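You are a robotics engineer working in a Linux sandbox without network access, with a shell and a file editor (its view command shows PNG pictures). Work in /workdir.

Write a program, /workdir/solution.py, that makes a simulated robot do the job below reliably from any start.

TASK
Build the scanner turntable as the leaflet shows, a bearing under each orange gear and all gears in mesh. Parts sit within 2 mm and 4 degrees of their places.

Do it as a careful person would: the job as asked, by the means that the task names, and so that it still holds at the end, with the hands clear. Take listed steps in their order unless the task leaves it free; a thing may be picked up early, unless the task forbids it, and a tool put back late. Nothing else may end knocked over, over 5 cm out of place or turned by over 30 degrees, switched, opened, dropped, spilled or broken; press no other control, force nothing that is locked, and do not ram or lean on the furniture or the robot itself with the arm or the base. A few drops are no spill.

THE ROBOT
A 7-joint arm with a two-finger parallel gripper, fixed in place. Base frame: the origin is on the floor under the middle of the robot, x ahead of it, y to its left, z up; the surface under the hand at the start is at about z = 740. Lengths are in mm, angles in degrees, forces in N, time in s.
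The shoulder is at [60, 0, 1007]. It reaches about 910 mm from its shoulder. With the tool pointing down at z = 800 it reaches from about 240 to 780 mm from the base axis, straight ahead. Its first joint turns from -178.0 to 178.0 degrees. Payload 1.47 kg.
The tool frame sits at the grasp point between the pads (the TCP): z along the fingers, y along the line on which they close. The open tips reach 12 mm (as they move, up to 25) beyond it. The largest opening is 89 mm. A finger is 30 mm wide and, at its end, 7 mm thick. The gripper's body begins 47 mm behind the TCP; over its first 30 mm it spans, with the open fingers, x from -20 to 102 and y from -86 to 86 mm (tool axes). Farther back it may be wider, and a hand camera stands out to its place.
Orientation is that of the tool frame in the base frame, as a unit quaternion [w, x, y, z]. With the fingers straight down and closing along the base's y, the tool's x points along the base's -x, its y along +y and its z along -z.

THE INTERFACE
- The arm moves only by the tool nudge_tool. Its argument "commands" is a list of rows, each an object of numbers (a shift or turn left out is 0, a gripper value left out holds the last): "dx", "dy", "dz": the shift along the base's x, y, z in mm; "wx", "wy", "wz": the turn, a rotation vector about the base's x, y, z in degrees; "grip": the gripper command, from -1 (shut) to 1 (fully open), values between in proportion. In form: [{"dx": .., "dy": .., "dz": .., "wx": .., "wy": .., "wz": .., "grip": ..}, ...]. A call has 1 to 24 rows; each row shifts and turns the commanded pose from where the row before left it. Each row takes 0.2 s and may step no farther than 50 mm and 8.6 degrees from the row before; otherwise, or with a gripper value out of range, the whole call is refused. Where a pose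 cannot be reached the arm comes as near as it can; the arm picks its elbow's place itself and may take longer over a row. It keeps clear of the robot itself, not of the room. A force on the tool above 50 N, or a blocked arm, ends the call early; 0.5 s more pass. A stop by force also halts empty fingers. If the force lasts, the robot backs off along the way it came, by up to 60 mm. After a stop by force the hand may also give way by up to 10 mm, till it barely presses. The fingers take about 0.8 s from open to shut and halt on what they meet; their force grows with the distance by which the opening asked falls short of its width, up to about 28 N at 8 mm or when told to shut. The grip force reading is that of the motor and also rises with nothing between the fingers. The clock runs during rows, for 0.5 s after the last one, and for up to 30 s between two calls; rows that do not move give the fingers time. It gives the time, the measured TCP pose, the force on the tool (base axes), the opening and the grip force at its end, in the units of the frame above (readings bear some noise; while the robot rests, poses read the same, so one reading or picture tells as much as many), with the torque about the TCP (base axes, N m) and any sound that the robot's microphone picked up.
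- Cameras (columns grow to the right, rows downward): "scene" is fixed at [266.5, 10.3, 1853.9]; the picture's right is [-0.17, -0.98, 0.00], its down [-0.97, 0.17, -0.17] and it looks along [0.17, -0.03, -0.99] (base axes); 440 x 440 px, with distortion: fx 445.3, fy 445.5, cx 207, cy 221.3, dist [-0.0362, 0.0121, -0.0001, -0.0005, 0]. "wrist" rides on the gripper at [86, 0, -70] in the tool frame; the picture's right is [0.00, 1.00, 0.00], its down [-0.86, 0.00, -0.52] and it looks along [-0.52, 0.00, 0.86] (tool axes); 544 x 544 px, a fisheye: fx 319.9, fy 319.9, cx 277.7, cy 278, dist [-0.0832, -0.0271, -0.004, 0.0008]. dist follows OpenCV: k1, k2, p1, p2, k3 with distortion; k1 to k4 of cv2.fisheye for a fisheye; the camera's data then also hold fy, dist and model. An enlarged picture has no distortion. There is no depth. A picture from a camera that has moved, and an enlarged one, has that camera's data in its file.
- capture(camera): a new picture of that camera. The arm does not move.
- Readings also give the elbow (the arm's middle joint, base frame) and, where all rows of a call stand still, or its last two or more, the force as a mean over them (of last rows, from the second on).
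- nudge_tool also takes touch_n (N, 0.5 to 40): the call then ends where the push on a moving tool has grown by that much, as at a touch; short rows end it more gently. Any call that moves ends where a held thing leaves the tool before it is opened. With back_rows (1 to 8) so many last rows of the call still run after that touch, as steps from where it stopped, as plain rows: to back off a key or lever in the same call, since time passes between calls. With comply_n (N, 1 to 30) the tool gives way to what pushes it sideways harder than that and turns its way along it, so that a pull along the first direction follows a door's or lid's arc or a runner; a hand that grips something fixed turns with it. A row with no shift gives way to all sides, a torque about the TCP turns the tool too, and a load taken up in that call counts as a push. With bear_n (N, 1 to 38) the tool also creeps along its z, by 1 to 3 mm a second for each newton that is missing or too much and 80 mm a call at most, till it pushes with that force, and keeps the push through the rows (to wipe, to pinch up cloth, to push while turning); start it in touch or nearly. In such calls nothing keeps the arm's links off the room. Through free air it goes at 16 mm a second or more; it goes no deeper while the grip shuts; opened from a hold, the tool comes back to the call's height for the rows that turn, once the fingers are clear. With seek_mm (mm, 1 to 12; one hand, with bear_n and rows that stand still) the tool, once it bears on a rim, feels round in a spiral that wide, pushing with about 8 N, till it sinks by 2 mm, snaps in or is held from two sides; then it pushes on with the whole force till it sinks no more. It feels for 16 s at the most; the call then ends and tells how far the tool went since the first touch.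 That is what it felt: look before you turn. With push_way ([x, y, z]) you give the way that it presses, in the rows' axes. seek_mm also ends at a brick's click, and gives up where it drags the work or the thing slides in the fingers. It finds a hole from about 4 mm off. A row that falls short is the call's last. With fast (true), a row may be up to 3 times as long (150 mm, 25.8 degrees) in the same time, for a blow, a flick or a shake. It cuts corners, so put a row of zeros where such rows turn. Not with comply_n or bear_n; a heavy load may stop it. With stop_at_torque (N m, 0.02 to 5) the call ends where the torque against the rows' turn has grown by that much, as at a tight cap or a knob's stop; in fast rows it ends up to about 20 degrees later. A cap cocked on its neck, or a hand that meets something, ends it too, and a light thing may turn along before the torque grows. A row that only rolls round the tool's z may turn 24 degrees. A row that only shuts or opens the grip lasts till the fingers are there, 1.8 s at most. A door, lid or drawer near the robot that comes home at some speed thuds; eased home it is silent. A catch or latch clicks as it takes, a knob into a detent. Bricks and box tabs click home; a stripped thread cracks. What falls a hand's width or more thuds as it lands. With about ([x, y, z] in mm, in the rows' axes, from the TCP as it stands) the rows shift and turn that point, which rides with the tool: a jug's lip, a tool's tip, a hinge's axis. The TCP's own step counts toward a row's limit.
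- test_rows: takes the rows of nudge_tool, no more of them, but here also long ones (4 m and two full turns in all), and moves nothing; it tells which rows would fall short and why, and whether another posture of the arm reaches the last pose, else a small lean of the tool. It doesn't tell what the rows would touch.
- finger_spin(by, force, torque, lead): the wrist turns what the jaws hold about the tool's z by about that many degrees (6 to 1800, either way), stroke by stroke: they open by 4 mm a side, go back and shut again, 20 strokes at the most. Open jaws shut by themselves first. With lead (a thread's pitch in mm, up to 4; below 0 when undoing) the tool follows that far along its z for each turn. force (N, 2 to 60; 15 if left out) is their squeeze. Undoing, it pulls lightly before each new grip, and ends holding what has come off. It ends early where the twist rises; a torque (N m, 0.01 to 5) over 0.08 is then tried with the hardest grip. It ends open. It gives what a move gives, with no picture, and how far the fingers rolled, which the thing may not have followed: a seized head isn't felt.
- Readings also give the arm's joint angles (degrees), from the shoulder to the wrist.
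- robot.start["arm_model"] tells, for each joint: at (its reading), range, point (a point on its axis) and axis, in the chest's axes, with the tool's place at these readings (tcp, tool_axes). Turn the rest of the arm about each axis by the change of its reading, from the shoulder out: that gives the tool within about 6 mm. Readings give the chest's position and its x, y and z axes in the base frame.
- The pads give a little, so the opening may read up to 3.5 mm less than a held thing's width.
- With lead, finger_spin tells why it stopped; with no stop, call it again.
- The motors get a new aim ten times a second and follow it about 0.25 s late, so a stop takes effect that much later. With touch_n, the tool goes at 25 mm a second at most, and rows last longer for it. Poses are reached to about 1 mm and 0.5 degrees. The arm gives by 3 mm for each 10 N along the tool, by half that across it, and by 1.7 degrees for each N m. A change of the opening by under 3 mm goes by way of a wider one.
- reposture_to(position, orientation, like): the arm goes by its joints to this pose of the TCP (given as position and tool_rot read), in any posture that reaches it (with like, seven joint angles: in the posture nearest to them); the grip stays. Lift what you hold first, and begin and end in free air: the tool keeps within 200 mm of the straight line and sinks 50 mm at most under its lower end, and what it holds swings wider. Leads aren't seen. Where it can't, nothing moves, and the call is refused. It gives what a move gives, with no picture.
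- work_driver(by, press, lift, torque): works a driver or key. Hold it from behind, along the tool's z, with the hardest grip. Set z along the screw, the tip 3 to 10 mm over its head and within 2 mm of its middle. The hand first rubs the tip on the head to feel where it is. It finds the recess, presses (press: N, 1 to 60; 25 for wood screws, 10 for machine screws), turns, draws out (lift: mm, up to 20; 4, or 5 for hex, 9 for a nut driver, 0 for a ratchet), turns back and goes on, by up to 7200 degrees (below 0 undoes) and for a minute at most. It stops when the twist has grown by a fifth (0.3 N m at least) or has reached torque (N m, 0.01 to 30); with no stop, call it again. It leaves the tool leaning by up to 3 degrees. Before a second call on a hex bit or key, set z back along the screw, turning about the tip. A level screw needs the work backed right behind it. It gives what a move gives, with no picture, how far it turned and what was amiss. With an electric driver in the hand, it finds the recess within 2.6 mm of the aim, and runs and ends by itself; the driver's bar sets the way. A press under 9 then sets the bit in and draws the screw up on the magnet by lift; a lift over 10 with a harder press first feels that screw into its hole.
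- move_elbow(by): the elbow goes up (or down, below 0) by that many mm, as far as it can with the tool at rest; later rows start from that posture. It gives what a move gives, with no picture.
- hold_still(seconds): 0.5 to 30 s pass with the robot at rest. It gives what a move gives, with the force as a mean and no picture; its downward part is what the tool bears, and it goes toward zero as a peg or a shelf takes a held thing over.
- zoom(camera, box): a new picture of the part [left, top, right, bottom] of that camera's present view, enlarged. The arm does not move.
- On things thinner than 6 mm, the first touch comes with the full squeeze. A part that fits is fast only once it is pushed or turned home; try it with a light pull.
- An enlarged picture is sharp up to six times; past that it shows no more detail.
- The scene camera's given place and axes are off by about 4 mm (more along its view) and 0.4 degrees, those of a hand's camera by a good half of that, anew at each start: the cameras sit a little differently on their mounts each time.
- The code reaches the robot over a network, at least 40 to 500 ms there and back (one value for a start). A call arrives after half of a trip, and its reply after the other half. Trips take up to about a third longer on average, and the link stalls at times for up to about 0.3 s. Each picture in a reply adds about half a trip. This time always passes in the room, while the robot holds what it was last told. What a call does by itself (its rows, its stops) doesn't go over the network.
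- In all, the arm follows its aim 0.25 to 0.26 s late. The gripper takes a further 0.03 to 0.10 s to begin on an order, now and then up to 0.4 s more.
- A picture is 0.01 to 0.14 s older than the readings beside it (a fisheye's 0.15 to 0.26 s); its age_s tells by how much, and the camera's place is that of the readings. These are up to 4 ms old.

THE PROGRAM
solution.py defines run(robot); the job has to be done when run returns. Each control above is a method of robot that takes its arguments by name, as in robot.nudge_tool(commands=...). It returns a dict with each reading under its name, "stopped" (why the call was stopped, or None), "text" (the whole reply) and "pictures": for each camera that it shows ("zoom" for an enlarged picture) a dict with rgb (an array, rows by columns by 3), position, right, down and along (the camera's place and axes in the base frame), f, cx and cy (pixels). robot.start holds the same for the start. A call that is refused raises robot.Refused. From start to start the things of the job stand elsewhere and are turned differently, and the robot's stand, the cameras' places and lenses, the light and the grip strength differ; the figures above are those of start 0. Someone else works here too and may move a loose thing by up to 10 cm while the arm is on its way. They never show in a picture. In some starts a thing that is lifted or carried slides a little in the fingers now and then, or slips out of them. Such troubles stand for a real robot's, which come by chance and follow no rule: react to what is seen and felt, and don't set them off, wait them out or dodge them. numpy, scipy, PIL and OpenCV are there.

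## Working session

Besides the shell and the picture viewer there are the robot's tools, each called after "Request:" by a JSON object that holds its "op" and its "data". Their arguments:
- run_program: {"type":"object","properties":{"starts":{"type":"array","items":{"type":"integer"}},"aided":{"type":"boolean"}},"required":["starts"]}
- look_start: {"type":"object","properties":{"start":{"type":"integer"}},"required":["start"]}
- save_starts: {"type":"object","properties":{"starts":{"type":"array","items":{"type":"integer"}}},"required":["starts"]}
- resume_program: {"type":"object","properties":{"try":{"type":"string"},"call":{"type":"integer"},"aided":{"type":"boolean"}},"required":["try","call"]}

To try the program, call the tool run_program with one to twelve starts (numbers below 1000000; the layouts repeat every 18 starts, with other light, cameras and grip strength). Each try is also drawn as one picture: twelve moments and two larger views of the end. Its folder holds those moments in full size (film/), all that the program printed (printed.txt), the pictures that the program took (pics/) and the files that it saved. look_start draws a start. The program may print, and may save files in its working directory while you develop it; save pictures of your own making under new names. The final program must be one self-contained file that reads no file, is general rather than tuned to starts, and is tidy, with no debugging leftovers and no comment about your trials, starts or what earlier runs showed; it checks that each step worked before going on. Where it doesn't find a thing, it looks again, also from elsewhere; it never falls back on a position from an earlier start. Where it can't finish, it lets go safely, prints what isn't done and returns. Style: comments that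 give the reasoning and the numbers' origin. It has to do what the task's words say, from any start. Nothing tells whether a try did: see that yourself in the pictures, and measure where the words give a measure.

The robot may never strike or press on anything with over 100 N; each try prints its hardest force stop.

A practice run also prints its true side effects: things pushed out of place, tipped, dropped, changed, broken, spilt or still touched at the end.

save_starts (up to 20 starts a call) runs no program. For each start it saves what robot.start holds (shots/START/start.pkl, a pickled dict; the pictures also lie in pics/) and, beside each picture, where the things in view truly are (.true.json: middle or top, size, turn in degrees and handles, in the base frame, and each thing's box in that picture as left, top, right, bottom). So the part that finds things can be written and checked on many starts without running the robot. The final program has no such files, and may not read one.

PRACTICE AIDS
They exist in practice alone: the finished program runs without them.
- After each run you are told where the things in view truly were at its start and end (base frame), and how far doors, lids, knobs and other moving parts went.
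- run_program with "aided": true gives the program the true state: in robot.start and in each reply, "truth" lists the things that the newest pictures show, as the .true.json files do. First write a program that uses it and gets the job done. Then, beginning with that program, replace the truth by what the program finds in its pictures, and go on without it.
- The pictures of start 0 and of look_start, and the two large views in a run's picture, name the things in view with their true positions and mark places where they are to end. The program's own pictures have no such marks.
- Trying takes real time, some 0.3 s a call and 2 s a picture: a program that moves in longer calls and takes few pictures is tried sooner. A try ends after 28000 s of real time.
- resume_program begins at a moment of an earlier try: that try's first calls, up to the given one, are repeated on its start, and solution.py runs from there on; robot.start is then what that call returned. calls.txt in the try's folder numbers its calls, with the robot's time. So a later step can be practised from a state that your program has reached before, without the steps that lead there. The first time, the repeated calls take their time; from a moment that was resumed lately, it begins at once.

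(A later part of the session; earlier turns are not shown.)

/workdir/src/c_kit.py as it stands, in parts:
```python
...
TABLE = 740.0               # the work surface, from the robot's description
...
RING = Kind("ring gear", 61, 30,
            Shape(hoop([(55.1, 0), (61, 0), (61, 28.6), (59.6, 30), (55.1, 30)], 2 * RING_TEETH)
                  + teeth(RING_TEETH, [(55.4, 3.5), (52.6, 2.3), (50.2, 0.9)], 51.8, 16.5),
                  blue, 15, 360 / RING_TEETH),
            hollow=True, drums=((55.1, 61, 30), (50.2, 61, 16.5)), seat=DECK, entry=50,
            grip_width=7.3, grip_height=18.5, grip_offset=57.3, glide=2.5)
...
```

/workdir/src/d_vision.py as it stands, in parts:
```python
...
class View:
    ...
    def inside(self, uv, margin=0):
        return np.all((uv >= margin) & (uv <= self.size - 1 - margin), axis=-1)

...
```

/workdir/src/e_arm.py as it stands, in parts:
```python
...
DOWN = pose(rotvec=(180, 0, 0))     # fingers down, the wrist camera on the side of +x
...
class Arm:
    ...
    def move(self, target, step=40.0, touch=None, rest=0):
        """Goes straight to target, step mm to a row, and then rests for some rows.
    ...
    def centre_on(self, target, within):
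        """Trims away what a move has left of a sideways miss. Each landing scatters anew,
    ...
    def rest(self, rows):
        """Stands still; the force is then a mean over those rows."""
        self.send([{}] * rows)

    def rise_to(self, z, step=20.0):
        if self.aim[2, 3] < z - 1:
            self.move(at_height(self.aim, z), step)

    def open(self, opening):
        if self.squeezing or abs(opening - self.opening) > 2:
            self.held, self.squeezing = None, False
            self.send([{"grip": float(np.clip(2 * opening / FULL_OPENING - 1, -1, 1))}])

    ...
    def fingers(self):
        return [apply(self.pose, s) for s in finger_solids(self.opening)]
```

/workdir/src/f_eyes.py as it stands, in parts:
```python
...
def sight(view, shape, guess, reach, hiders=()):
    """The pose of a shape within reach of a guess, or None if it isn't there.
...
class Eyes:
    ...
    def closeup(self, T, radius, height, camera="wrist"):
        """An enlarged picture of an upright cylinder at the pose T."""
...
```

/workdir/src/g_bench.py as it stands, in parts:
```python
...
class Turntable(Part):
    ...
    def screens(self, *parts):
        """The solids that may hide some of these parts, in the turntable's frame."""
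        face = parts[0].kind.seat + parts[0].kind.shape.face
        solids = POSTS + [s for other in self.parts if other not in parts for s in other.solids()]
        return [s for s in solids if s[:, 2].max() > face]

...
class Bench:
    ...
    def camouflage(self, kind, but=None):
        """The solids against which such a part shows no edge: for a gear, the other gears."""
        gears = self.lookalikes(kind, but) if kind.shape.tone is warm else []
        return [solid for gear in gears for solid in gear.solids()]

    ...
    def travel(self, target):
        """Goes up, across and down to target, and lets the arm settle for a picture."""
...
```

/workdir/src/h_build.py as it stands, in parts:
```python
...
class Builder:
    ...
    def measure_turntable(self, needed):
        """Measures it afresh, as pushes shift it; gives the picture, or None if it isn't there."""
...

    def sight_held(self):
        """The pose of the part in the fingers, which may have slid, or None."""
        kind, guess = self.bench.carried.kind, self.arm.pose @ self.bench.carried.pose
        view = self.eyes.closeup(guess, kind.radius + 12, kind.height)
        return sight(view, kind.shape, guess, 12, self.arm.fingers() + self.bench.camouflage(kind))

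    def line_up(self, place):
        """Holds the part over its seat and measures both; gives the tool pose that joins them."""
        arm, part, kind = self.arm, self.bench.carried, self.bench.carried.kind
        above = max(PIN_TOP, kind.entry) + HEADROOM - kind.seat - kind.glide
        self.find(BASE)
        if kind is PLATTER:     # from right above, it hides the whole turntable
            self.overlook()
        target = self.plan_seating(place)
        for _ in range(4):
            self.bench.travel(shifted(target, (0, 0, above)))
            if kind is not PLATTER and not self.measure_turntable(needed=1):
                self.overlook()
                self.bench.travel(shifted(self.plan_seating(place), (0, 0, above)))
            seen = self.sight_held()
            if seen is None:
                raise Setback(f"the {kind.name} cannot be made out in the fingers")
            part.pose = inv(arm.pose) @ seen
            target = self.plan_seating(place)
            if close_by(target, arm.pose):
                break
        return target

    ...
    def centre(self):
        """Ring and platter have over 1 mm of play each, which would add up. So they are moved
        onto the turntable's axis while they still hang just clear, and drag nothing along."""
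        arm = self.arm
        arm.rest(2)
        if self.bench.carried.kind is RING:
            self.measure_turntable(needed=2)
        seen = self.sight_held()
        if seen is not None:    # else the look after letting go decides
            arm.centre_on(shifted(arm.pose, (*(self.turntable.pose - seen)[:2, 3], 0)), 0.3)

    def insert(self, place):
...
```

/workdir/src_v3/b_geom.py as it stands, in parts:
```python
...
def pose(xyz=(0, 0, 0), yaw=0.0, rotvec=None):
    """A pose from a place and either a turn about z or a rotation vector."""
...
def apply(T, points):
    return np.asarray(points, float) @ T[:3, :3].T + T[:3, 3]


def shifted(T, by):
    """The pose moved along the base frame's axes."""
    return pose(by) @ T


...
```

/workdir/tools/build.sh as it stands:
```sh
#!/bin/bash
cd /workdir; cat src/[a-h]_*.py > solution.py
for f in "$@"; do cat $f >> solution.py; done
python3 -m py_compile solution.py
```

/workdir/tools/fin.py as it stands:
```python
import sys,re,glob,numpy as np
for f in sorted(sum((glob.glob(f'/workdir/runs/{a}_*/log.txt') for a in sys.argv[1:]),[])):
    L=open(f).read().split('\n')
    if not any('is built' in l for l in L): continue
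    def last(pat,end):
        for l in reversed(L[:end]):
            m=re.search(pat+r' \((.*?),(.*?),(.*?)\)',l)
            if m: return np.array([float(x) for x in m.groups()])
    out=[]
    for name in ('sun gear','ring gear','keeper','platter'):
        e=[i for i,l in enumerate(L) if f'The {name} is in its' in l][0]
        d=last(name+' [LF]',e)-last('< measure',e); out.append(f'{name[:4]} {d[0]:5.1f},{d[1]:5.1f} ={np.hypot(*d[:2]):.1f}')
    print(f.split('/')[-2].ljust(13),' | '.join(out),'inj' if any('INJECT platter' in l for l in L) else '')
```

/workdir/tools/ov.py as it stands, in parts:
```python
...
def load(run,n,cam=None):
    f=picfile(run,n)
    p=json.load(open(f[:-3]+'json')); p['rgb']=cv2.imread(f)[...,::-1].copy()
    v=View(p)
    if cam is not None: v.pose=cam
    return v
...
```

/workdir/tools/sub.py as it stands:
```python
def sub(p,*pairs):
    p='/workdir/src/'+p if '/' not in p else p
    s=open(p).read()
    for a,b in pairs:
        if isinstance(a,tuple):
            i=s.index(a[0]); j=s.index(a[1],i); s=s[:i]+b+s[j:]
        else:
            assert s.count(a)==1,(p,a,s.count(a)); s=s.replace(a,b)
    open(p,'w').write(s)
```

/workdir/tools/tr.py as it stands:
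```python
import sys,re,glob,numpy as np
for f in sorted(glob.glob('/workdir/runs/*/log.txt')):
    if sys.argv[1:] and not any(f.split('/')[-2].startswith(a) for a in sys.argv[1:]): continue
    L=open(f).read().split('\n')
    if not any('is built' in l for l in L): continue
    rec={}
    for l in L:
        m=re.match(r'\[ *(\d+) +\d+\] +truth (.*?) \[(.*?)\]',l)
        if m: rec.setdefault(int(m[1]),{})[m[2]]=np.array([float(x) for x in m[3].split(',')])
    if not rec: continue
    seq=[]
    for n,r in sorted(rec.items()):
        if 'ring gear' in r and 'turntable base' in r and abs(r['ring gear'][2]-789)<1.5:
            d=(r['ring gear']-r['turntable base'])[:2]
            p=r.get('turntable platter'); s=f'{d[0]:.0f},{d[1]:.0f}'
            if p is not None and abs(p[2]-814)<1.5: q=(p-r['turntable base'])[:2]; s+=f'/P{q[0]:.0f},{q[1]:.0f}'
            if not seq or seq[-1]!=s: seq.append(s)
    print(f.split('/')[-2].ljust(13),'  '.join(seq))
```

View /workdir/view/m.png

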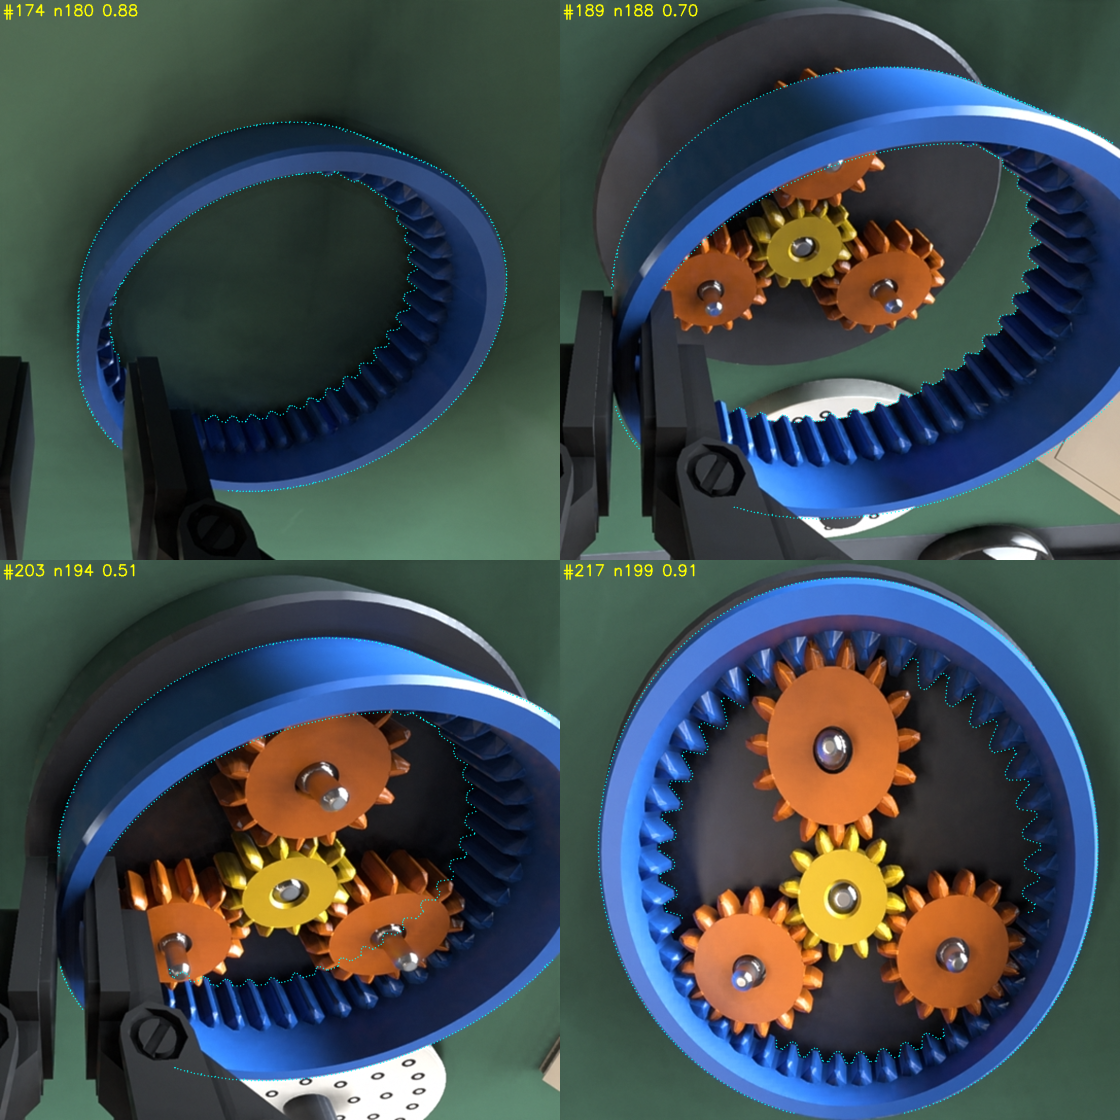

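```bash
cd /workdir && python3 - <<'E'
import sys; sys.path.insert(0,'tools')
from sub import sub
sub('h_build.py',
(('    def sight_held(self):','    def line_up(self, place):'),
'''    def sight_held(self, hiders):
        """The pose of the part in the fingers, which may have slid, or None."""
        kind, guess = self.bench.carried.kind, self.arm.pose @ self.bench.carried.pose
        view = self.eyes.closeup(guess, kind.radius + 12, kind.height)
        return sight(view, kind.shape, guess, 12, self.arm.fingers() + hiders)

'''),
('''            seen = self.sight_held()
            if seen is None:''','''            seen = self.sight_held(self.bench.camouflage(kind))
            if seen is None:'''),
('''        arm = self.arm
        arm.rest(2)
        if self.bench.carried.kind is RING:
            self.measure_turntable(needed=2)
        seen = self.sight_held()
        if seen is not None:    # else the look after letting go decides
            arm.centre_on(shifted(arm.pose, (*(self.turntable.pose - seen)[:2, 3], 0)), 0.3)
''','''        arm, turntable, part = self.arm, self.turntable, self.bench.carried
        arm.rest(2)
        if part.kind is RING:
            self.measure_turntable(needed=2)
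        seen = self.sight_held([apply(turntable.pose, s) for s in turntable.screens(part)])
        if seen is not None:    # else the look after letting go decides
            arm.centre_on(shifted(arm.pose, (*(turntable.pose - seen)[:2, 3], 0)), 0.3)
'''))
E
cat > tools/dev_push.py <<'E'

_m0=Builder.mount; _pushed=[]
def _mount(self,kind,place):
    if not _pushed:
        _pushed.append(1); arm=self.arm; c=self.turntable.pose[:3,3]
        arm.open(5)
        T=pose((c[0]-83,c[1],TABLE+45),90)@DOWN
        self.bench.travel(T); arm.move(shifted(T,(95,0,0)),4); arm.move(shifted(T,(80,0,0)),4); arm.rise_to(TABLE+130)
    return _m0(self,kind,place)
Builder.mount=_mount
E
bash tools/build.sh tools/dev_log.py tools/dev_push.py
```

```text
(no output)
```

Request:
{"op": "run_program", "data": {"starts": [51,52], "aided": true}}

```text
start 51: the program ran to its end; ended at 430 s after 284 calls; force stops 0; side effects: none; picture: runs/033_start51/film.png
truly, at the start (base frame, mm): turntable base middle [666.0, 45.0, 770.0], turned -6.0 degrees; ball bearing middle [430.0, 50.0, 743.0], turned 75.0 degrees; planet gear middle [529.0, -75.0, 747.0], turned -137.0 degrees; ball bearing middle [633.0, 239.0, 743.0], turned 146.0 degrees; planet gear middle [519.0, 13.0, 747.0], turned 87.0 degrees; ball bearing middle [576.0, 158.0, 743.0], turned 130.0 degrees; planet gear middle [567.0, -233.0, 747.0], turned 176.0 degrees; sun gear middle [527.0, 101.0, 747.0], turned -114.0 degrees; ring gear middle [594.0, 362.0, 755.0], turned 36.0 degrees; gear keeper middle [494.0, 208.0, 744.0], turned 139.0 degrees; turntable platter middle [700.0, -140.0, 758.0], turned 6.0 degrees
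truly, at the end (base frame, mm): turntable base middle [750.0, 42.0, 770.0], turned -8.0 degrees; turntable platter middle [751.0, 41.0, 814.0], turned 116.0 degrees; leaflet middle [923.0, 60.0, 873.0], turned -92.0 degrees; magnifying glass middle [870.0, -270.0, 749.0], turned 176.0 degrees; fan bridge middle [715.0, -380.0, 747.0], turned -87.0 degrees; stepper driver middle [614.0, -370.0, 756.0], turned -86.0 degrees; stepper driver middle [566.0, -369.0, 756.0], turned -93.0 degrees; antistatic pad middle [590.0, -400.0, 742.0], turned -90.0 degrees
The turntable is built.
calls 284 t 429.9 cpu 21

start 52: the program ran to its end; ended at 435 s after 293 calls; force stops 0; side effects: none; picture: runs/033_start52/film.png
truly, at the start (base frame, mm): turntable base middle [663.0, 94.0, 770.0], turned -88.0 degrees; ball bearing middle [801.0, 275.0, 743.0], turned 10.0 degrees; planet gear middle [536.0, 136.0, 747.0], turned 170.0 degrees; ball bearing middle [476.0, 69.0, 743.0], turned -63.0 degrees; planet gear middle [537.0, -29.0, 747.0], turned 115.0 degrees; ball bearing middle [571.0, 205.0, 743.0], turned -132.0 degrees; planet gear middle [558.0, -190.0, 747.0], turned -28.0 degrees; sun gear middle [471.0, 166.0, 747.0], turned 57.0 degrees; ring gear middle [640.0, 444.0, 755.0], turned 175.0 degrees; gear keeper middle [707.0, 254.0, 744.0], turned 12.0 degrees; turntable platter middle [690.0, -106.0, 758.0], turned 6.0 degrees
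truly, at the end (base frame, mm): turntable base middle [746.0, 93.0, 770.0], turned -89.0 degrees; ring gear middle [747.0, 92.0, 789.0], turned 43.0 degrees; turntable platter middle [747.0, 93.0, 814.0], turned 31.0 degrees; leaflet middle [974.0, 115.0, 873.0], turned -91.0 degrees; magnifying glass middle [920.0, -220.0, 749.0], turned 176.0 degrees; stepper driver middle [664.0, -320.0, 756.0], turned -86.0 degrees; fan bridge middle [765.0, -330.0, 747.0], turned -87.0 degrees; stepper driver middle [616.0, -319.0, 756.0], turned -93.0 degrees; antistatic pad middle [640.0, -350.0, 742.0], turned -90.0 degrees; stepper driver middle [663.0, -380.0, 756.0], turned -83.0 degrees
The turntable is built.
calls 293 t 435.1 cpu 22
```

```bash
cd /workdir && python3 tools/fin.py 033; python3 tools/tr.py 033; for s in 51 52; do grep "< line_up" runs/033_start$s/log.txt | awk '{printf "%s ",$NF}'; grep -c wiggle runs/033_start$s/log.txt; done; bash tools/build.sh; wc solution.py; python3 -m pyflakes solution.py 2>&1 | head
```

```text
033_start51   sun    0.1,  0.1 =0.1 | ring  -0.2, -0.2 =0.3 | keep  -0.0, -0.2 =0.2 | plat   0.7, -0.7 =1.0 
033_start52   sun    0.1,  0.1 =0.2 | ring   0.3, -0.8 =0.8 | keep  -0.0, -0.1 =0.1 | plat   0.2,  0.5 =0.5 
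033_start51   0,0  1,0/P1,-1
033_start52   1,-1  1,-1/P1,0
t0.1 t6.2 t0.1 t0.2 t0.2 t6.0 t0.3 t0.3 t0.1 t0.1 1
t0.3 t0.2 t24.1 t0.5 t0.1 t0.1 t5.9 t0.1 t0.4 t0.1 1
 1611  9916 77635 solution.py
python3.13: No module named pyflakes
```

Request:
{"op": "run_program", "data": {"starts": [100,101,102,103,104,105,106,107,108,109]}}

```text
start 100: the program ran to its end; ended at 426 s after 280 calls; force stops 0; side effects: none; picture: runs/034_start100/film.png
truly, at the start (base frame, mm): turntable base middle [627.0, -16.0, 770.0], turned 104.0 degrees; ball bearing middle [452.0, 176.0, 743.0], turned -44.0 degrees; planet gear middle [383.0, -300.0, 747.0], turned -144.0 degrees; ball bearing middle [776.0, 64.0, 743.0], turned 72.0 degrees; planet gear middle [551.0, -163.0, 747.0], turned -171.0 degrees; ball bearing middle [457.0, -99.0, 743.0], turned -74.0 degrees; planet gear middle [506.0, -261.0, 747.0], turned -155.0 degrees; sun gear middle [517.0, 130.0, 747.0], turned -147.0 degrees; ring gear middle [604.0, 298.0, 755.0], turned 175.0 degrees; gear keeper middle [734.0, 195.0, 744.0], turned -3.0 degrees; turntable platter middle [689.0, -236.0, 758.0], turned 16.0 degrees; stepper driver middle [566.0, -469.0, 756.0], turned -93.0 degrees; stepper driver middle [614.0, -470.0, 756.0], turned -86.0 degrees; stepper driver middle [568.0, -528.0, 756.0], turned -96.0 degrees; antistatic pad middle [590.0, -500.0, 742.0], turned -90.0 degrees; stepper driver middle [613.0, -530.0, 756.0], turned -83.0 degrees
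truly, at the end (base frame, mm): turntable base middle [628.0, -16.0, 770.0], turned 103.0 degrees; turntable platter middle [628.0, -16.0, 814.0], turned 43.0 degrees; leaflet middle [926.0, -23.0, 873.0], turned -90.0 degrees; magnifying glass middle [870.0, -370.0, 749.0], turned 176.0 degrees; stepper driver middle [614.0, -470.0, 756.0], turned -86.0 degrees; stepper driver middle [566.0, -469.0, 756.0], turned -93.0 degrees
The bearing is in its place.
The bearing is in its place.
The bearing is in its place.
The sun gear is in its place.
Trying again: the fingers closed to 0 mm, not on the planet gear.
Trying again: the planet gear is not where it was.
The planet gear is in its place.
The planet gear is in its place.
The planet gear is in its place.
The ring gear is in its place.
The keeper is in its place.
The platter is in its place.
The turntable is built.

start 101: the program ran to its end; ended at 390 s after 286 calls; force stops 0; side effects: none; picture: runs/034_start101/film.png
truly, at the start (base frame, mm): turntable base middle [609.0, -9.0, 770.0], turned -94.0 degrees; ball bearing middle [741.0, -34.0, 743.0], turned -98.0 degrees; planet gear middle [476.0, 80.0, 747.0], turned -53.0 degrees; ball bearing middle [492.0, -177.0, 743.0], turned 121.0 degrees; planet gear middle [478.0, -51.0, 747.0], turned -71.0 degrees; ball bearing middle [438.0, -147.0, 743.0], turned 52.0 degrees; planet gear middle [388.0, -46.0, 747.0], turned 28.0 degrees; sun gear middle [568.0, 203.0, 747.0], turned -127.0 degrees; ring gear middle [580.0, 337.0, 755.0], turned 118.0 degrees; gear keeper middle [658.0, 132.0, 744.0], turned -111.0 degrees; turntable platter middle [658.0, -185.0, 758.0], turned 20.0 degrees
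truly, at the end (base frame, mm): turntable base middle [609.0, -9.0, 770.0], turned -94.0 degrees; ring gear middle [609.0, -8.0, 789.0], turned 82.0 degrees; turntable platter middle [609.0, -9.0, 814.0], turned 47.0 degrees; leaflet middle [868.0, -30.0, 873.0], turned -90.0 degrees; magnifying glass middle [820.0, -320.0, 749.0], turned 176.0 degrees; stepper driver middle [564.0, -420.0, 756.0], turned -86.0 degrees; stepper driver middle [516.0, -419.0, 756.0], turned -93.0 degrees; fan bridge middle [665.0, -430.0, 747.0], turned -87.0 degrees; antistatic pad middle [540.0, -450.0, 742.0], turned -90.0 degrees; stepper driver middle [563.0, -480.0, 756.0], turned -83.0 degrees; stepper driver middle [518.0, -478.0, 756.0], turned -96.0 degrees
The bearing is in its place.
The bearing is in its place.
The bearing is in its place.
The sun gear is in its place.
The planet gear is in its place.
The planet gear is in its place.
Trying again: the planet gear is not where it was.
The planet gear is in its place.
The ring gear is in its place.
The keeper is in its place.
The platter is in its place.
The turntable is built.

start 102: the program ran to its end; ended at 388 s after 273 calls; force stops 0; side effects: none; picture: runs/034_start102/film.png
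truly, at the start (base frame, mm): turntable base middle [655.0, 162.0, 770.0], turned -86.0 degrees; ball bearing middle [659.0, 419.0, 743.0], turned -95.0 degrees; planet gear middle [413.0, 19.0, 747.0], turned -142.0 degrees; ball bearing middle [521.0, 23.0, 743.0], turned -101.0 degrees; planet gear middle [538.0, 153.0, 747.0], turned -95.0 degrees; ball bearing middle [606.0, 271.0, 743.0], turned 61.0 degrees; planet gear middle [536.0, -62.0, 747.0], turned 145.0 degrees; sun gear middle [588.0, 354.0, 747.0], turned -136.0 degrees; ring gear middle [710.0, 325.0, 755.0], turned -2.0 degrees; gear keeper middle [520.0, 270.0, 744.0], turned 2.0 degrees; turntable platter middle [681.0, -95.0, 758.0], turned 5.0 degrees
truly, at the end (base frame, mm): turntable base middle [656.0, 162.0, 770.0], turned -86.0 degrees; turntable platter middle [655.0, 161.0, 814.0], turned -36.0 degrees; leaflet middle [916.0, 103.0, 873.0], turned -92.0 degrees
The bearing is in its place.
The bearing is in its place.
The bearing is in its place.
The sun gear is in its place.
The planet gear is in its place.
The planet gear is in its place.
The planet gear is in its place.
The ring gear is in its place.
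The keeper is in its place.
The platter is in its place.
The turntable is built.

start 103: the program ran to its end; ended at 459 s after 292 calls; force stops 0; side effects: none; picture: runs/034_start103/film.png
truly, at the start (base frame, mm): turntable base middle [620.0, 44.0, 770.0], turned -86.0 degrees; ball bearing middle [724.0, 68.0, 743.0], turned -1.0 degrees; planet gear middle [418.0, 23.0, 747.0], turned 35.0 degrees; ball bearing middle [426.0, -192.0, 743.0], turned 167.0 degrees; planet gear middle [483.0, 166.0, 747.0], turned -39.0 degrees; ball bearing middle [590.0, 155.0, 743.0], turned 93.0 degrees; planet gear middle [349.0, -60.0, 747.0], turned -111.0 degrees; sun gear middle [683.0, 223.0, 747.0], turned 131.0 degrees; ring gear middle [596.0, 366.0, 755.0], turned 70.0 degrees; gear keeper middle [369.0, 215.0, 744.0], turned -142.0 degrees; turntable platter middle [585.0, -140.0, 758.0], turned 21.0 degrees; stepper driver middle [516.0, -369.0, 756.0], turned -93.0 degrees; stepper driver middle [564.0, -370.0, 756.0], turned -86.0 degrees; stepper driver middle [518.0, -428.0, 756.0], turned -96.0 degrees; antistatic pad middle [540.0, -400.0, 742.0], turned -90.0 degrees; stepper driver middle [563.0, -430.0, 756.0], turned -83.0 degrees
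truly, at the end (base frame, mm): turntable base middle [620.0, 44.0, 770.0], turned -86.0 degrees; turntable platter middle [620.0, 44.0, 814.0], turned 49.0 degrees; leaflet middle [863.0, 53.0, 873.0], turned -89.0 degrees; magnifying glass middle [820.0, -270.0, 749.0], turned 176.0 degrees; stepper driver middle [564.0, -370.0, 756.0], turned -86.0 degrees; stepper driver middle [516.0, -369.0, 756.0], turned -93.0 degrees; fan bridge middle [665.0, -380.0, 747.0], turned -87.0 degrees; antistatic pad middle [540.0, -400.0, 742.0], turned -90.0 degrees; stepper driver middle [563.0, -430.0, 756.0], turned -83.0 degrees
The bearing is in its place.
The bearing is in its place.
The bearing is in its place.
The sun gear is in its place.
The planet gear is in its place.
Trying again: the planet gear is not where it was.
The planet gear is in its place.
The planet gear is in its place.
The ring gear is in its place.
The keeper is in its place.
The platter is in its place.
The turntable is built.

start 104: the program ran to its end; ended at 456 s after 305 calls; force stops 0; side effects: none; picture: runs/034_start104/film.png
truly, at the start (base frame, mm): turntable base middle [554.0, 81.0, 770.0], turned -90.0 degrees; ball bearing middle [323.0, 135.0, 743.0], turned -82.0 degrees; planet gear middle [427.0, 138.0, 747.0], turned 61.0 degrees; ball bearing middle [334.0, -191.0, 743.0], turned 44.0 degrees; planet gear middle [475.0, -240.0, 747.0], turned -4.0 degrees; ball bearing middle [574.0, 284.0, 743.0], turned 19.0 degrees; planet gear middle [523.0, -74.0, 747.0], turned -114.0 degrees; sun gear middle [465.0, 251.0, 747.0], turned -84.0 degrees; ring gear middle [694.0, 276.0, 755.0], turned -122.0 degrees; gear keeper middle [342.0, -50.0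, 744.0], turned 140.0 degrees; turntable platter middle [653.0, -98.0, 758.0], turned 18.0 degrees; leaflet middle [867.0, -43.0, 873.0], turned -90.0 degrees
truly, at the end (base frame, mm): turntable base middle [554.0, 81.0, 770.0], turned -90.0 degrees; turntable platter middle [553.0, 81.0, 814.0], turned 15.0 degrees; leaflet middle [867.0, -43.0, 873.0], turned -90.0 degrees
The bearing is in its place.
The bearing is in its place.
The bearing is in its place.
The sun gear is in its place.
Trying again: the planet gear is not in its seat.
The planet gear is in its place.
The planet gear is in its place.
The planet gear is in its place.
The ring gear is in its place.
The keeper is in its place.
The platter is in its place.
The turntable is built.

start 105: the program ran to its end; ended at 377 s after 262 calls; force stops 0; side effects: none; picture: runs/034_start105/film.png
truly, at the start (base frame, mm): turntable base middle [666.0, 45.0, 770.0], turned -6.0 degrees; ball bearing middle [430.0, 50.0, 743.0], turned 75.0 degrees; planet gear middle [529.0, -75.0, 747.0], turned -137.0 degrees; ball bearing middle [633.0, 239.0, 743.0], turned 146.0 degrees; planet gear middle [519.0, 13.0, 747.0], turned 87.0 degrees; ball bearing middle [576.0, 158.0, 743.0], turned 130.0 degrees; planet gear middle [567.0, -233.0, 747.0], turned 176.0 degrees; sun gear middle [527.0, 101.0, 747.0], turned -114.0 degrees; ring gear middle [594.0, 362.0, 755.0], turned 36.0 degrees; gear keeper middle [494.0, 208.0, 744.0], turned 139.0 degrees; turntable platter middle [700.0, -140.0, 758.0], turned 6.0 degrees; stepper driver middle [566.0, -369.0, 756.0], turned -93.0 degrees; stepper driver middle [568.0, -428.0, 756.0], turned -96.0 degrees; stepper driver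 middle [614.0, -370.0, 756.0], turned -86.0 degrees; antistatic pad middle [590.0, -400.0, 742.0], turned -90.0 degrees; stepper driver middle [613.0, -430.0, 756.0], turned -83.0 degrees
truly, at the end (base frame, mm): turntable base middle [666.0, 45.0, 770.0], turned -6.0 degrees; turntable platter middle [666.0, 45.0, 814.0], turned 29.0 degrees; leaflet middle [923.0, 60.0, 873.0], turned -92.0 degrees; magnifying glass middle [870.0, -270.0, 749.0], turned 176.0 degrees; stepper driver middle [614.0, -370.0, 756.0], turned -86.0 degrees; stepper driver middle [566.0, -369.0, 756.0], turned -93.0 degrees; fan bridge middle [715.0, -380.0, 747.0], turned -87.0 degrees; antistatic pad middle [590.0, -400.0, 742.0], turned -90.0 degrees; stepper driver middle [613.0, -430.0, 756.0], turned -83.0 degrees
The bearing is in its place.
The bearing is in its place.
The bearing is in its place.
The sun gear is in its place.
Trying again: the planet gear is not where it was.
The planet gear is in its place.
The planet gear is in its place.
The planet gear is in its place.
The ring gear is in its place.
The keeper is in its place.
The platter is in its place.
The turntable is built.

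start 106: the program ran to its end; ended at 439 s after 325 calls; force stops 0; side effects: none; picture: runs/034_start106/film.png
truly, at the start (base frame, mm): turntable base middle [663.0, 94.0, 770.0], turned -88.0 degrees; ball bearing middle [801.0, 275.0, 743.0], turned 10.0 degrees; planet gear middle [536.0, 136.0, 747.0], turned 170.0 degrees; ball bearing middle [476.0, 69.0, 743.0], turned -63.0 degrees; planet gear middle [537.0, -29.0, 747.0], turned 115.0 degrees; ball bearing middle [571.0, 205.0, 743.0], turned -132.0 degrees; planet gear middle [558.0, -190.0, 747.0], turned -28.0 degrees; sun gear middle [471.0, 166.0, 747.0], turned 57.0 degrees; ring gear middle [640.0, 444.0, 755.0], turned 175.0 degrees; gear keeper middle [707.0, 254.0, 744.0], turned 12.0 degrees; turntable platter middle [690.0, -106.0, 758.0], turned 6.0 degrees
truly, at the end (base frame, mm): turntable base middle [664.0, 94.0, 770.0], turned -88.0 degrees; turntable platter middle [664.0, 94.0, 814.0], turned -73.0 degrees; leaflet middle [974.0, 115.0, 873.0], turned -91.0 degrees; stepper driver middle [616.0, -319.0, 756.0], turned -93.0 degrees; stepper driver middle [664.0, -320.0, 756.0], turned -86.0 degrees
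The bearing is in its place.
Looking where it fell: the part slipped out of the fingers.
Trying again: the bearing is not in its seat.
The bearing is in its place.
The bearing is in its place.
The sun gear is in its place.
The planet gear is in its place.
The planet gear is in its place.
The planet gear is in its place.
The ring gear is in its place.
Looking where it fell: the part slipped out of the fingers.
Trying again: the keeper is not in its seat.
The keeper is in its place.
The platter is in its place.
The turntable is built.

start 107: the program ran to its end; ended at 393 s after 261 calls; force stops 0; side effects: none; picture: runs/034_start107/film.png
truly, at the start (base frame, mm): turntable base middle [491.0, 98.0, 770.0], turned 91.0 degrees; ball bearing middle [391.0, 46.0, 743.0], turned -173.0 degrees; planet gear middle [479.0, -204.0, 747.0], turned 36.0 degrees; ball bearing middle [387.0, 141.0, 743.0], turned 47.0 degrees; planet gear middle [494.0, -32.0, 747.0], turned 72.0 degrees; ball bearing middle [690.0, 3.0, 743.0], turned 103.0 degrees; planet gear middle [457.0, -107.0, 747.0], turned -161.0 degrees; sun gear middle [612.0, 87.0, 747.0], turned 91.0 degrees; ring gear middle [582.0, 264.0, 755.0], turned -177.0 degrees; gear keeper middle [421.0, 312.0, 744.0], turned 15.0 degrees; turntable platter middle [663.0, -125.0, 758.0], turned 25.0 degrees; stepper driver middle [516.0, -369.0, 756.0], turned -93.0 degrees; stepper driver middle [564.0, -370.0, 756.0], turned -86.0 degrees; stepper driver middle [518.0, -428.0, 756.0], turned -96.0 degrees; antistatic pad middle [540.0, -400.0, 742.0], turned -90.0 degrees; stepper driver middle [563.0, -430.0, 756.0], turned -83.0 degrees
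truly, at the end (base frame, mm): turntable platter middle [492.0, 97.0, 814.0], turned 46.0 degrees; leaflet middle [865.0, 58.0, 873.0], turned -90.0 degrees
The bearing is in its place.
The bearing is in its place.
The bearing is in its place.
The sun gear is in its place.
The planet gear is in its place.
The planet gear is in its place.
The planet gear is in its place.
The ring gear is in its place.
The keeper is in its place.
The platter is in its place.
The turntable is built.

start 108: the program ran to its end; ended at 489 s after 308 calls; force stops 0; side effects: none; picture: runs/034_start108/film.png
truly, at the start (base frame, mm): turntable base middle [569.0, 20.0, 770.0], turned 88.0 degrees; ball bearing middle [507.0, 290.0, 743.0], turned 14.0 degrees; planet gear middle [308.0, -276.0, 747.0], turned -132.0 degrees; ball bearing middle [511.0, -325.0, 743.0], turned 72.0 degrees; planet gear middle [524.0, -244.0, 747.0], turned 104.0 degrees; ball bearing middle [425.0, -25.0, 743.0], turned -30.0 degrees; planet gear middle [499.0, -124.0, 747.0], turned 174.0 degrees; sun gear middle [416.0, 178.0, 747.0], turned 13.0 degrees; ring gear middle [676.0, 279.0, 755.0], turned 176.0 degrees; gear keeper middle [362.0, 62.0, 744.0], turned -13.0 degrees; turntable platter middle [658.0, -235.0, 758.0], turned 20.0 degrees; stepper driver middle [516.0, -469.0, 756.0], turned -93.0 degrees
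truly, at the end (base frame, mm): turntable base middle [569.0, 20.0, 770.0], turned 88.0 degrees; ring gear middle [569.0, 19.0, 789.0], turned 119.0 degrees; turntable platter middle [570.0, 20.0, 814.0], turned -26.0 degrees; leaflet middle [859.0, -30.0, 873.0], turned -90.0 degrees
The bearing is in its place.
The bearing is in its place.
Looking where it fell: the part slipped out of the fingers.
Trying again: the bearing is not in its seat.
The bearing is in its place.
Looking where it fell: the part slipped out of the fingers.
Trying again: the sun gear is not in its seat.
The sun gear is in its place.
The planet gear is in its place.
The planet gear is in its place.
The planet gear is in its place.
The ring gear is in its place.
The keeper is in its place.
The platter is in its place.
The turntable is built.

start 109: the program ran to its end; ended at 385 s after 277 calls; force stops 0; side effects: none; picture: runs/034_start109/film.png
truly, at the start (base frame, mm): turntable base middle [563.0, 100.0, 770.0], turned 178.0 degrees; ball bearing middle [343.0, 243.0, 743.0], turned 83.0 degrees; planet gear middle [484.0, -52.0, 747.0], turned 164.0 degrees; ball bearing middle [684.0, 18.0, 743.0], turned 130.0 degrees; planet gear middle [370.0, -107.0, 747.0], turned -97.0 degrees; ball bearing middle [410.0, 167.0, 743.0], turned -96.0 degrees; planet gear middle [403.0, -205.0, 747.0], turned -101.0 degrees; sun gear middle [558.0, 250.0, 747.0], turned 100.0 degrees; ring gear middle [590.0, 374.0, 755.0], turned -65.0 degrees; gear keeper middle [697.0, 186.0, 744.0], turned -94.0 degrees; turntable platter middle [656.0, -108.0, 758.0], turned 25.0 degrees
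truly, at the end (base frame, mm): turntable base middle [564.0, 100.0, 770.0], turned 177.0 degrees; turntable platter middle [565.0, 100.0, 814.0], turned 37.0 degrees; leaflet middle [868.0, 67.0, 873.0], turned -91.0 degrees
The bearing is in its place.
The bearing is in its place.
The bearing is in its place.
The sun gear is in its place.
The planet gear is in its place.
The planet gear is in its place.
The planet gear is in its place.
The ring gear is in its place.
The keeper is in its place.
The platter is in its place.
The turntable is built.
```

```bash
cd /workdir && cmp solution.py runs/034_start104/solution.py && cp solution.py tools/solution_034.py && rm -rf src_v4 && cp -r src src_v4; ls runs/034_start104; ls runs/034_start104/pics | head -8; ls runs/034_start104/pics | wc -l; sed -n 1,6p runs/034_start104/calls.txt | cut -c1-220
```

```text
calls.txt
film
film.png
pics
printed.txt
solution.py
000_scene.json
000_scene.png
000_wrist.json
000_wrist.png
004_scene.json
004_scene.png
005_zoom.json
005_zoom.png
148
1 3.5 s reposture_to
2 7.6 s nudge_tool
3 7.7 s capture
4 8.1 s zoom
5 13.0 s nudge_tool
6 13.2 s zoom
```

View /workdir/runs/034_start104/film.png

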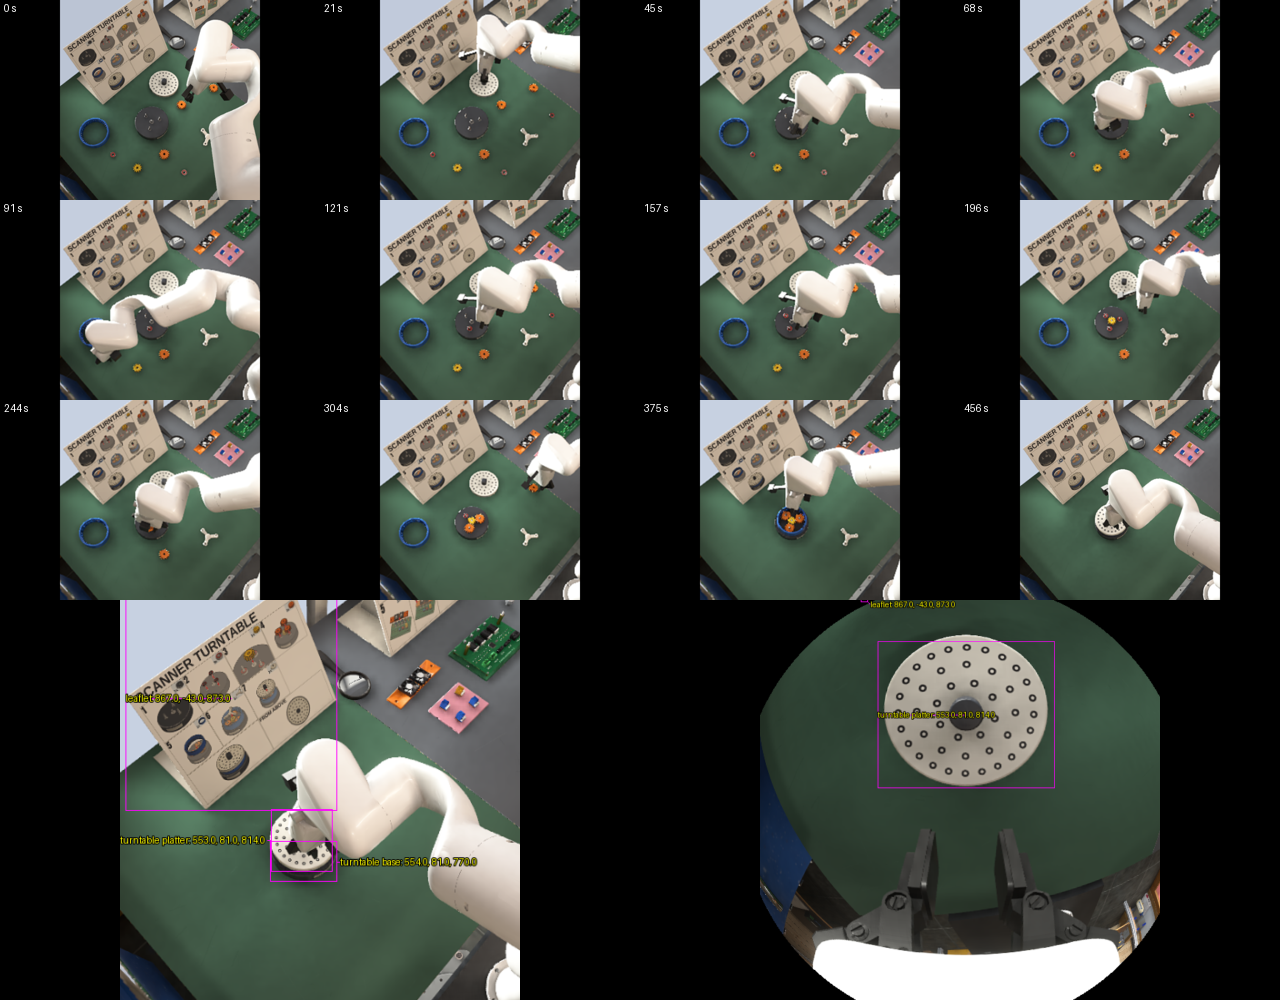

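```bash
cd /workdir && cat > tools/inside.py <<'E'
import sys,glob,json,cv2,numpy as np
tiles=[]
for d in sorted(glob.glob(f'/workdir/runs/{sys.argv[1]}_*')):
    views=[]
    for f in sorted(glob.glob(d+'/pics/*_zoom.json')):
        j=json.load(open(f))
        if not 935<j['position'][2]<1000: continue
        im=cv2.imread(f[:-4]+'png'); h,s,v=cv2.split(cv2.cvtColor(im,cv2.COLOR_BGR2HSV)); ok=(s>110)&(v>50)
        views.append(dict(n=f[-13:-10],im=im,red=(ok&((h<5)|(h>170))).sum(),yel=(ok&(h>18)&(h<35)).sum(),org=(ok&(h>=7)&(h<=17)).sum(),blu=(ok&(h>100)&(h<125)).sum()))
    a=max(views,key=lambda v:min(v['red'],2500)*min(v['yel'],6000)/(1+v['org']/3000))
    b=[v for v in views if v['blu']>8000 and v['org']+v['yel']>8000][-1]
    for v in (a,b):
        t=cv2.resize(v['im'],(300,300),interpolation=cv2.INTER_AREA); cv2.putText(t,d.split('start')[-1]+' #'+v['n'],(3,14),0,0.5,(0,255,255),1); tiles.append(t)
while len(tiles)%4: tiles.append(np.zeros_like(tiles[0]))
cv2.imwrite('/workdir/view/inside.png',np.vstack([np.hstack(tiles[i:i+4]) for i in range(0,len(tiles),4)]))
E
python3 tools/inside.py 034
```

```text
(no output)
```

View /workdir/view/inside.png

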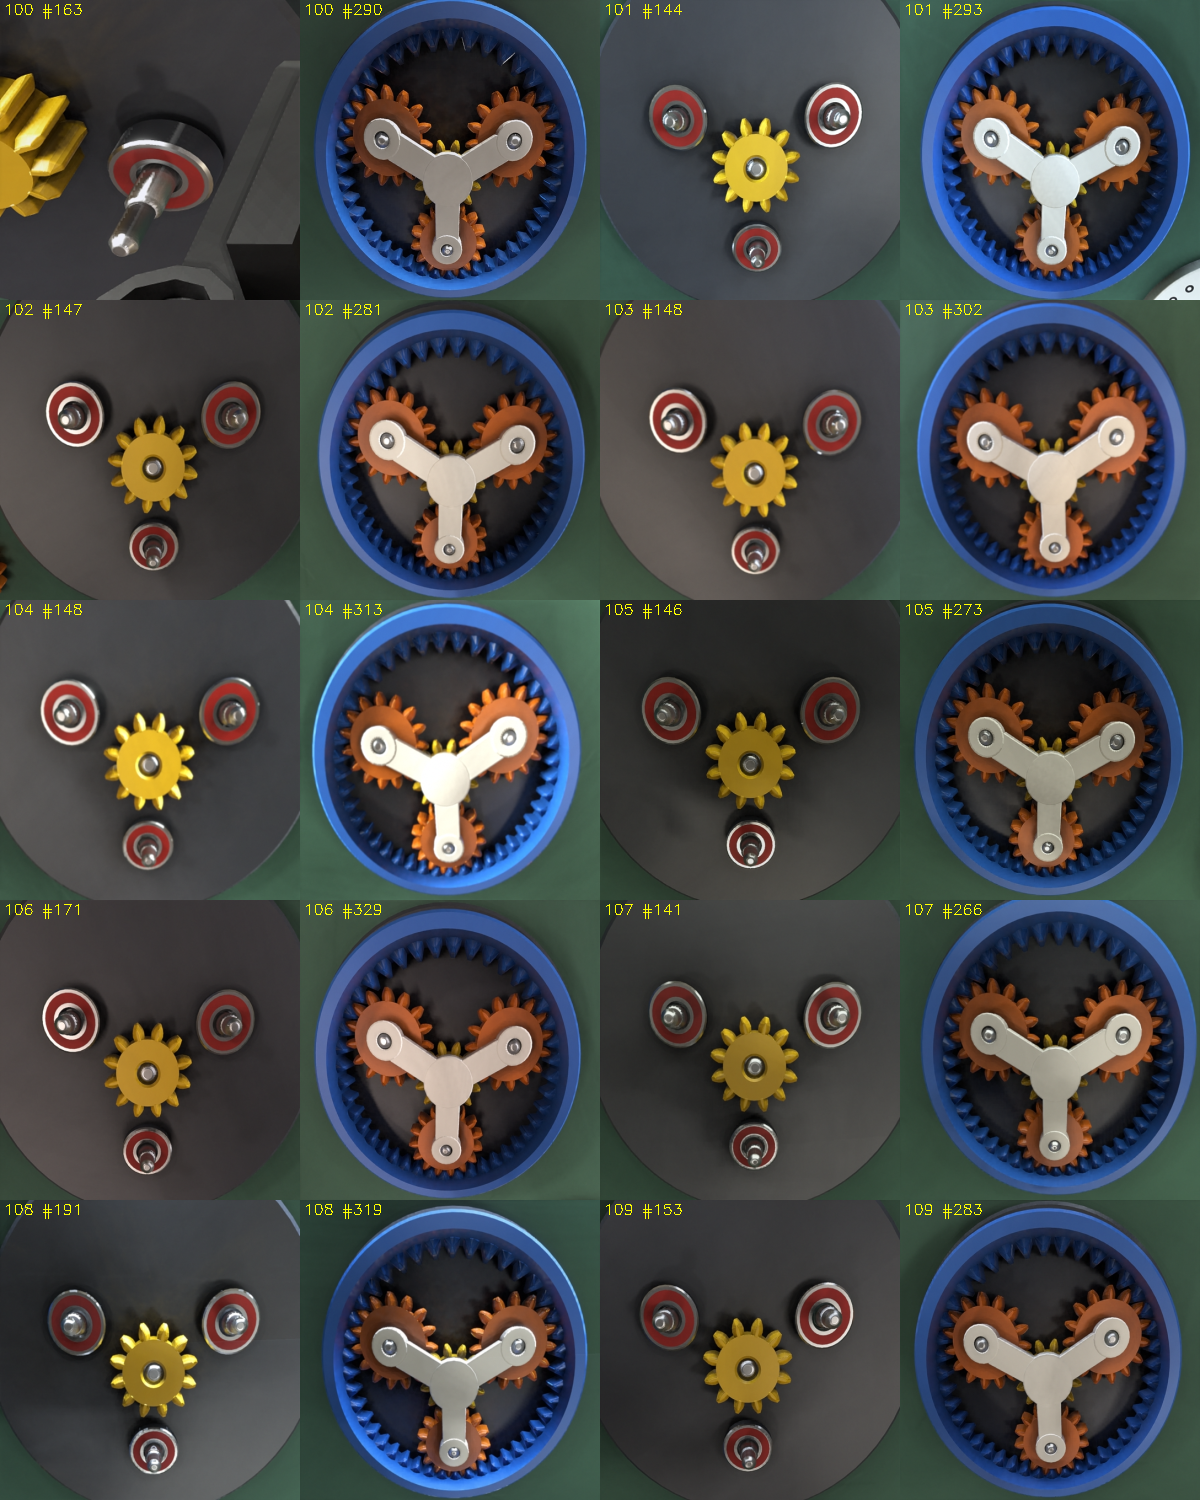

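```bash
cd /workdir && cat > tools/strip.py <<'E'
import sys,glob,cv2,numpy as np
tiles=[]
for a in sys.argv[1:]:
    r,lo,hi=a.split(':')
    for f in sorted(glob.glob(f'/workdir/runs/{r}/pics/*_zoom.png')):
        n=int(f[-12:-9])
        if int(lo)<=n<=int(hi):
            t=cv2.resize(cv2.imread(f),(240,240),interpolation=cv2.INTER_AREA); cv2.putText(t,f'{r[-3:]} #{n}',(3,14),0,0.5,(0,255,255),1); tiles.append(t)
    while len(tiles)%6: tiles.append(np.zeros_like(tiles[0]))
cv2.imwrite('/workdir/view/strip.png',np.vstack([np.hstack(tiles[i:i+6]) for i in range(0,len(tiles),6)]))
E
python3 tools/strip.py 034_start100:135:180 034_start104:148:205; grep -n "" runs/034_start104/calls.txt | sed -n 130,135p; cat runs/034_start104/pics/148_zoom.json | cut -c1-400
```

```text
130:130 195.8 s nudge_tool
131:131 197.9 s nudge_tool
132:132 199.1 s nudge_tool
133:133 202.8 s nudge_tool
134:134 203.1 s zoom
135:135 203.4 s zoom
{"position": [563.6, 102.1, 955.5], "right": [0.8705, -0.4922, 0.0002], "down": [-0.4224, -0.7467, 0.5139], "along": [-0.2527, -0.4474, -0.8578], "f": 748.1, "cx": 257.3, "cy": 609.5, "age_s": 0.178}
```

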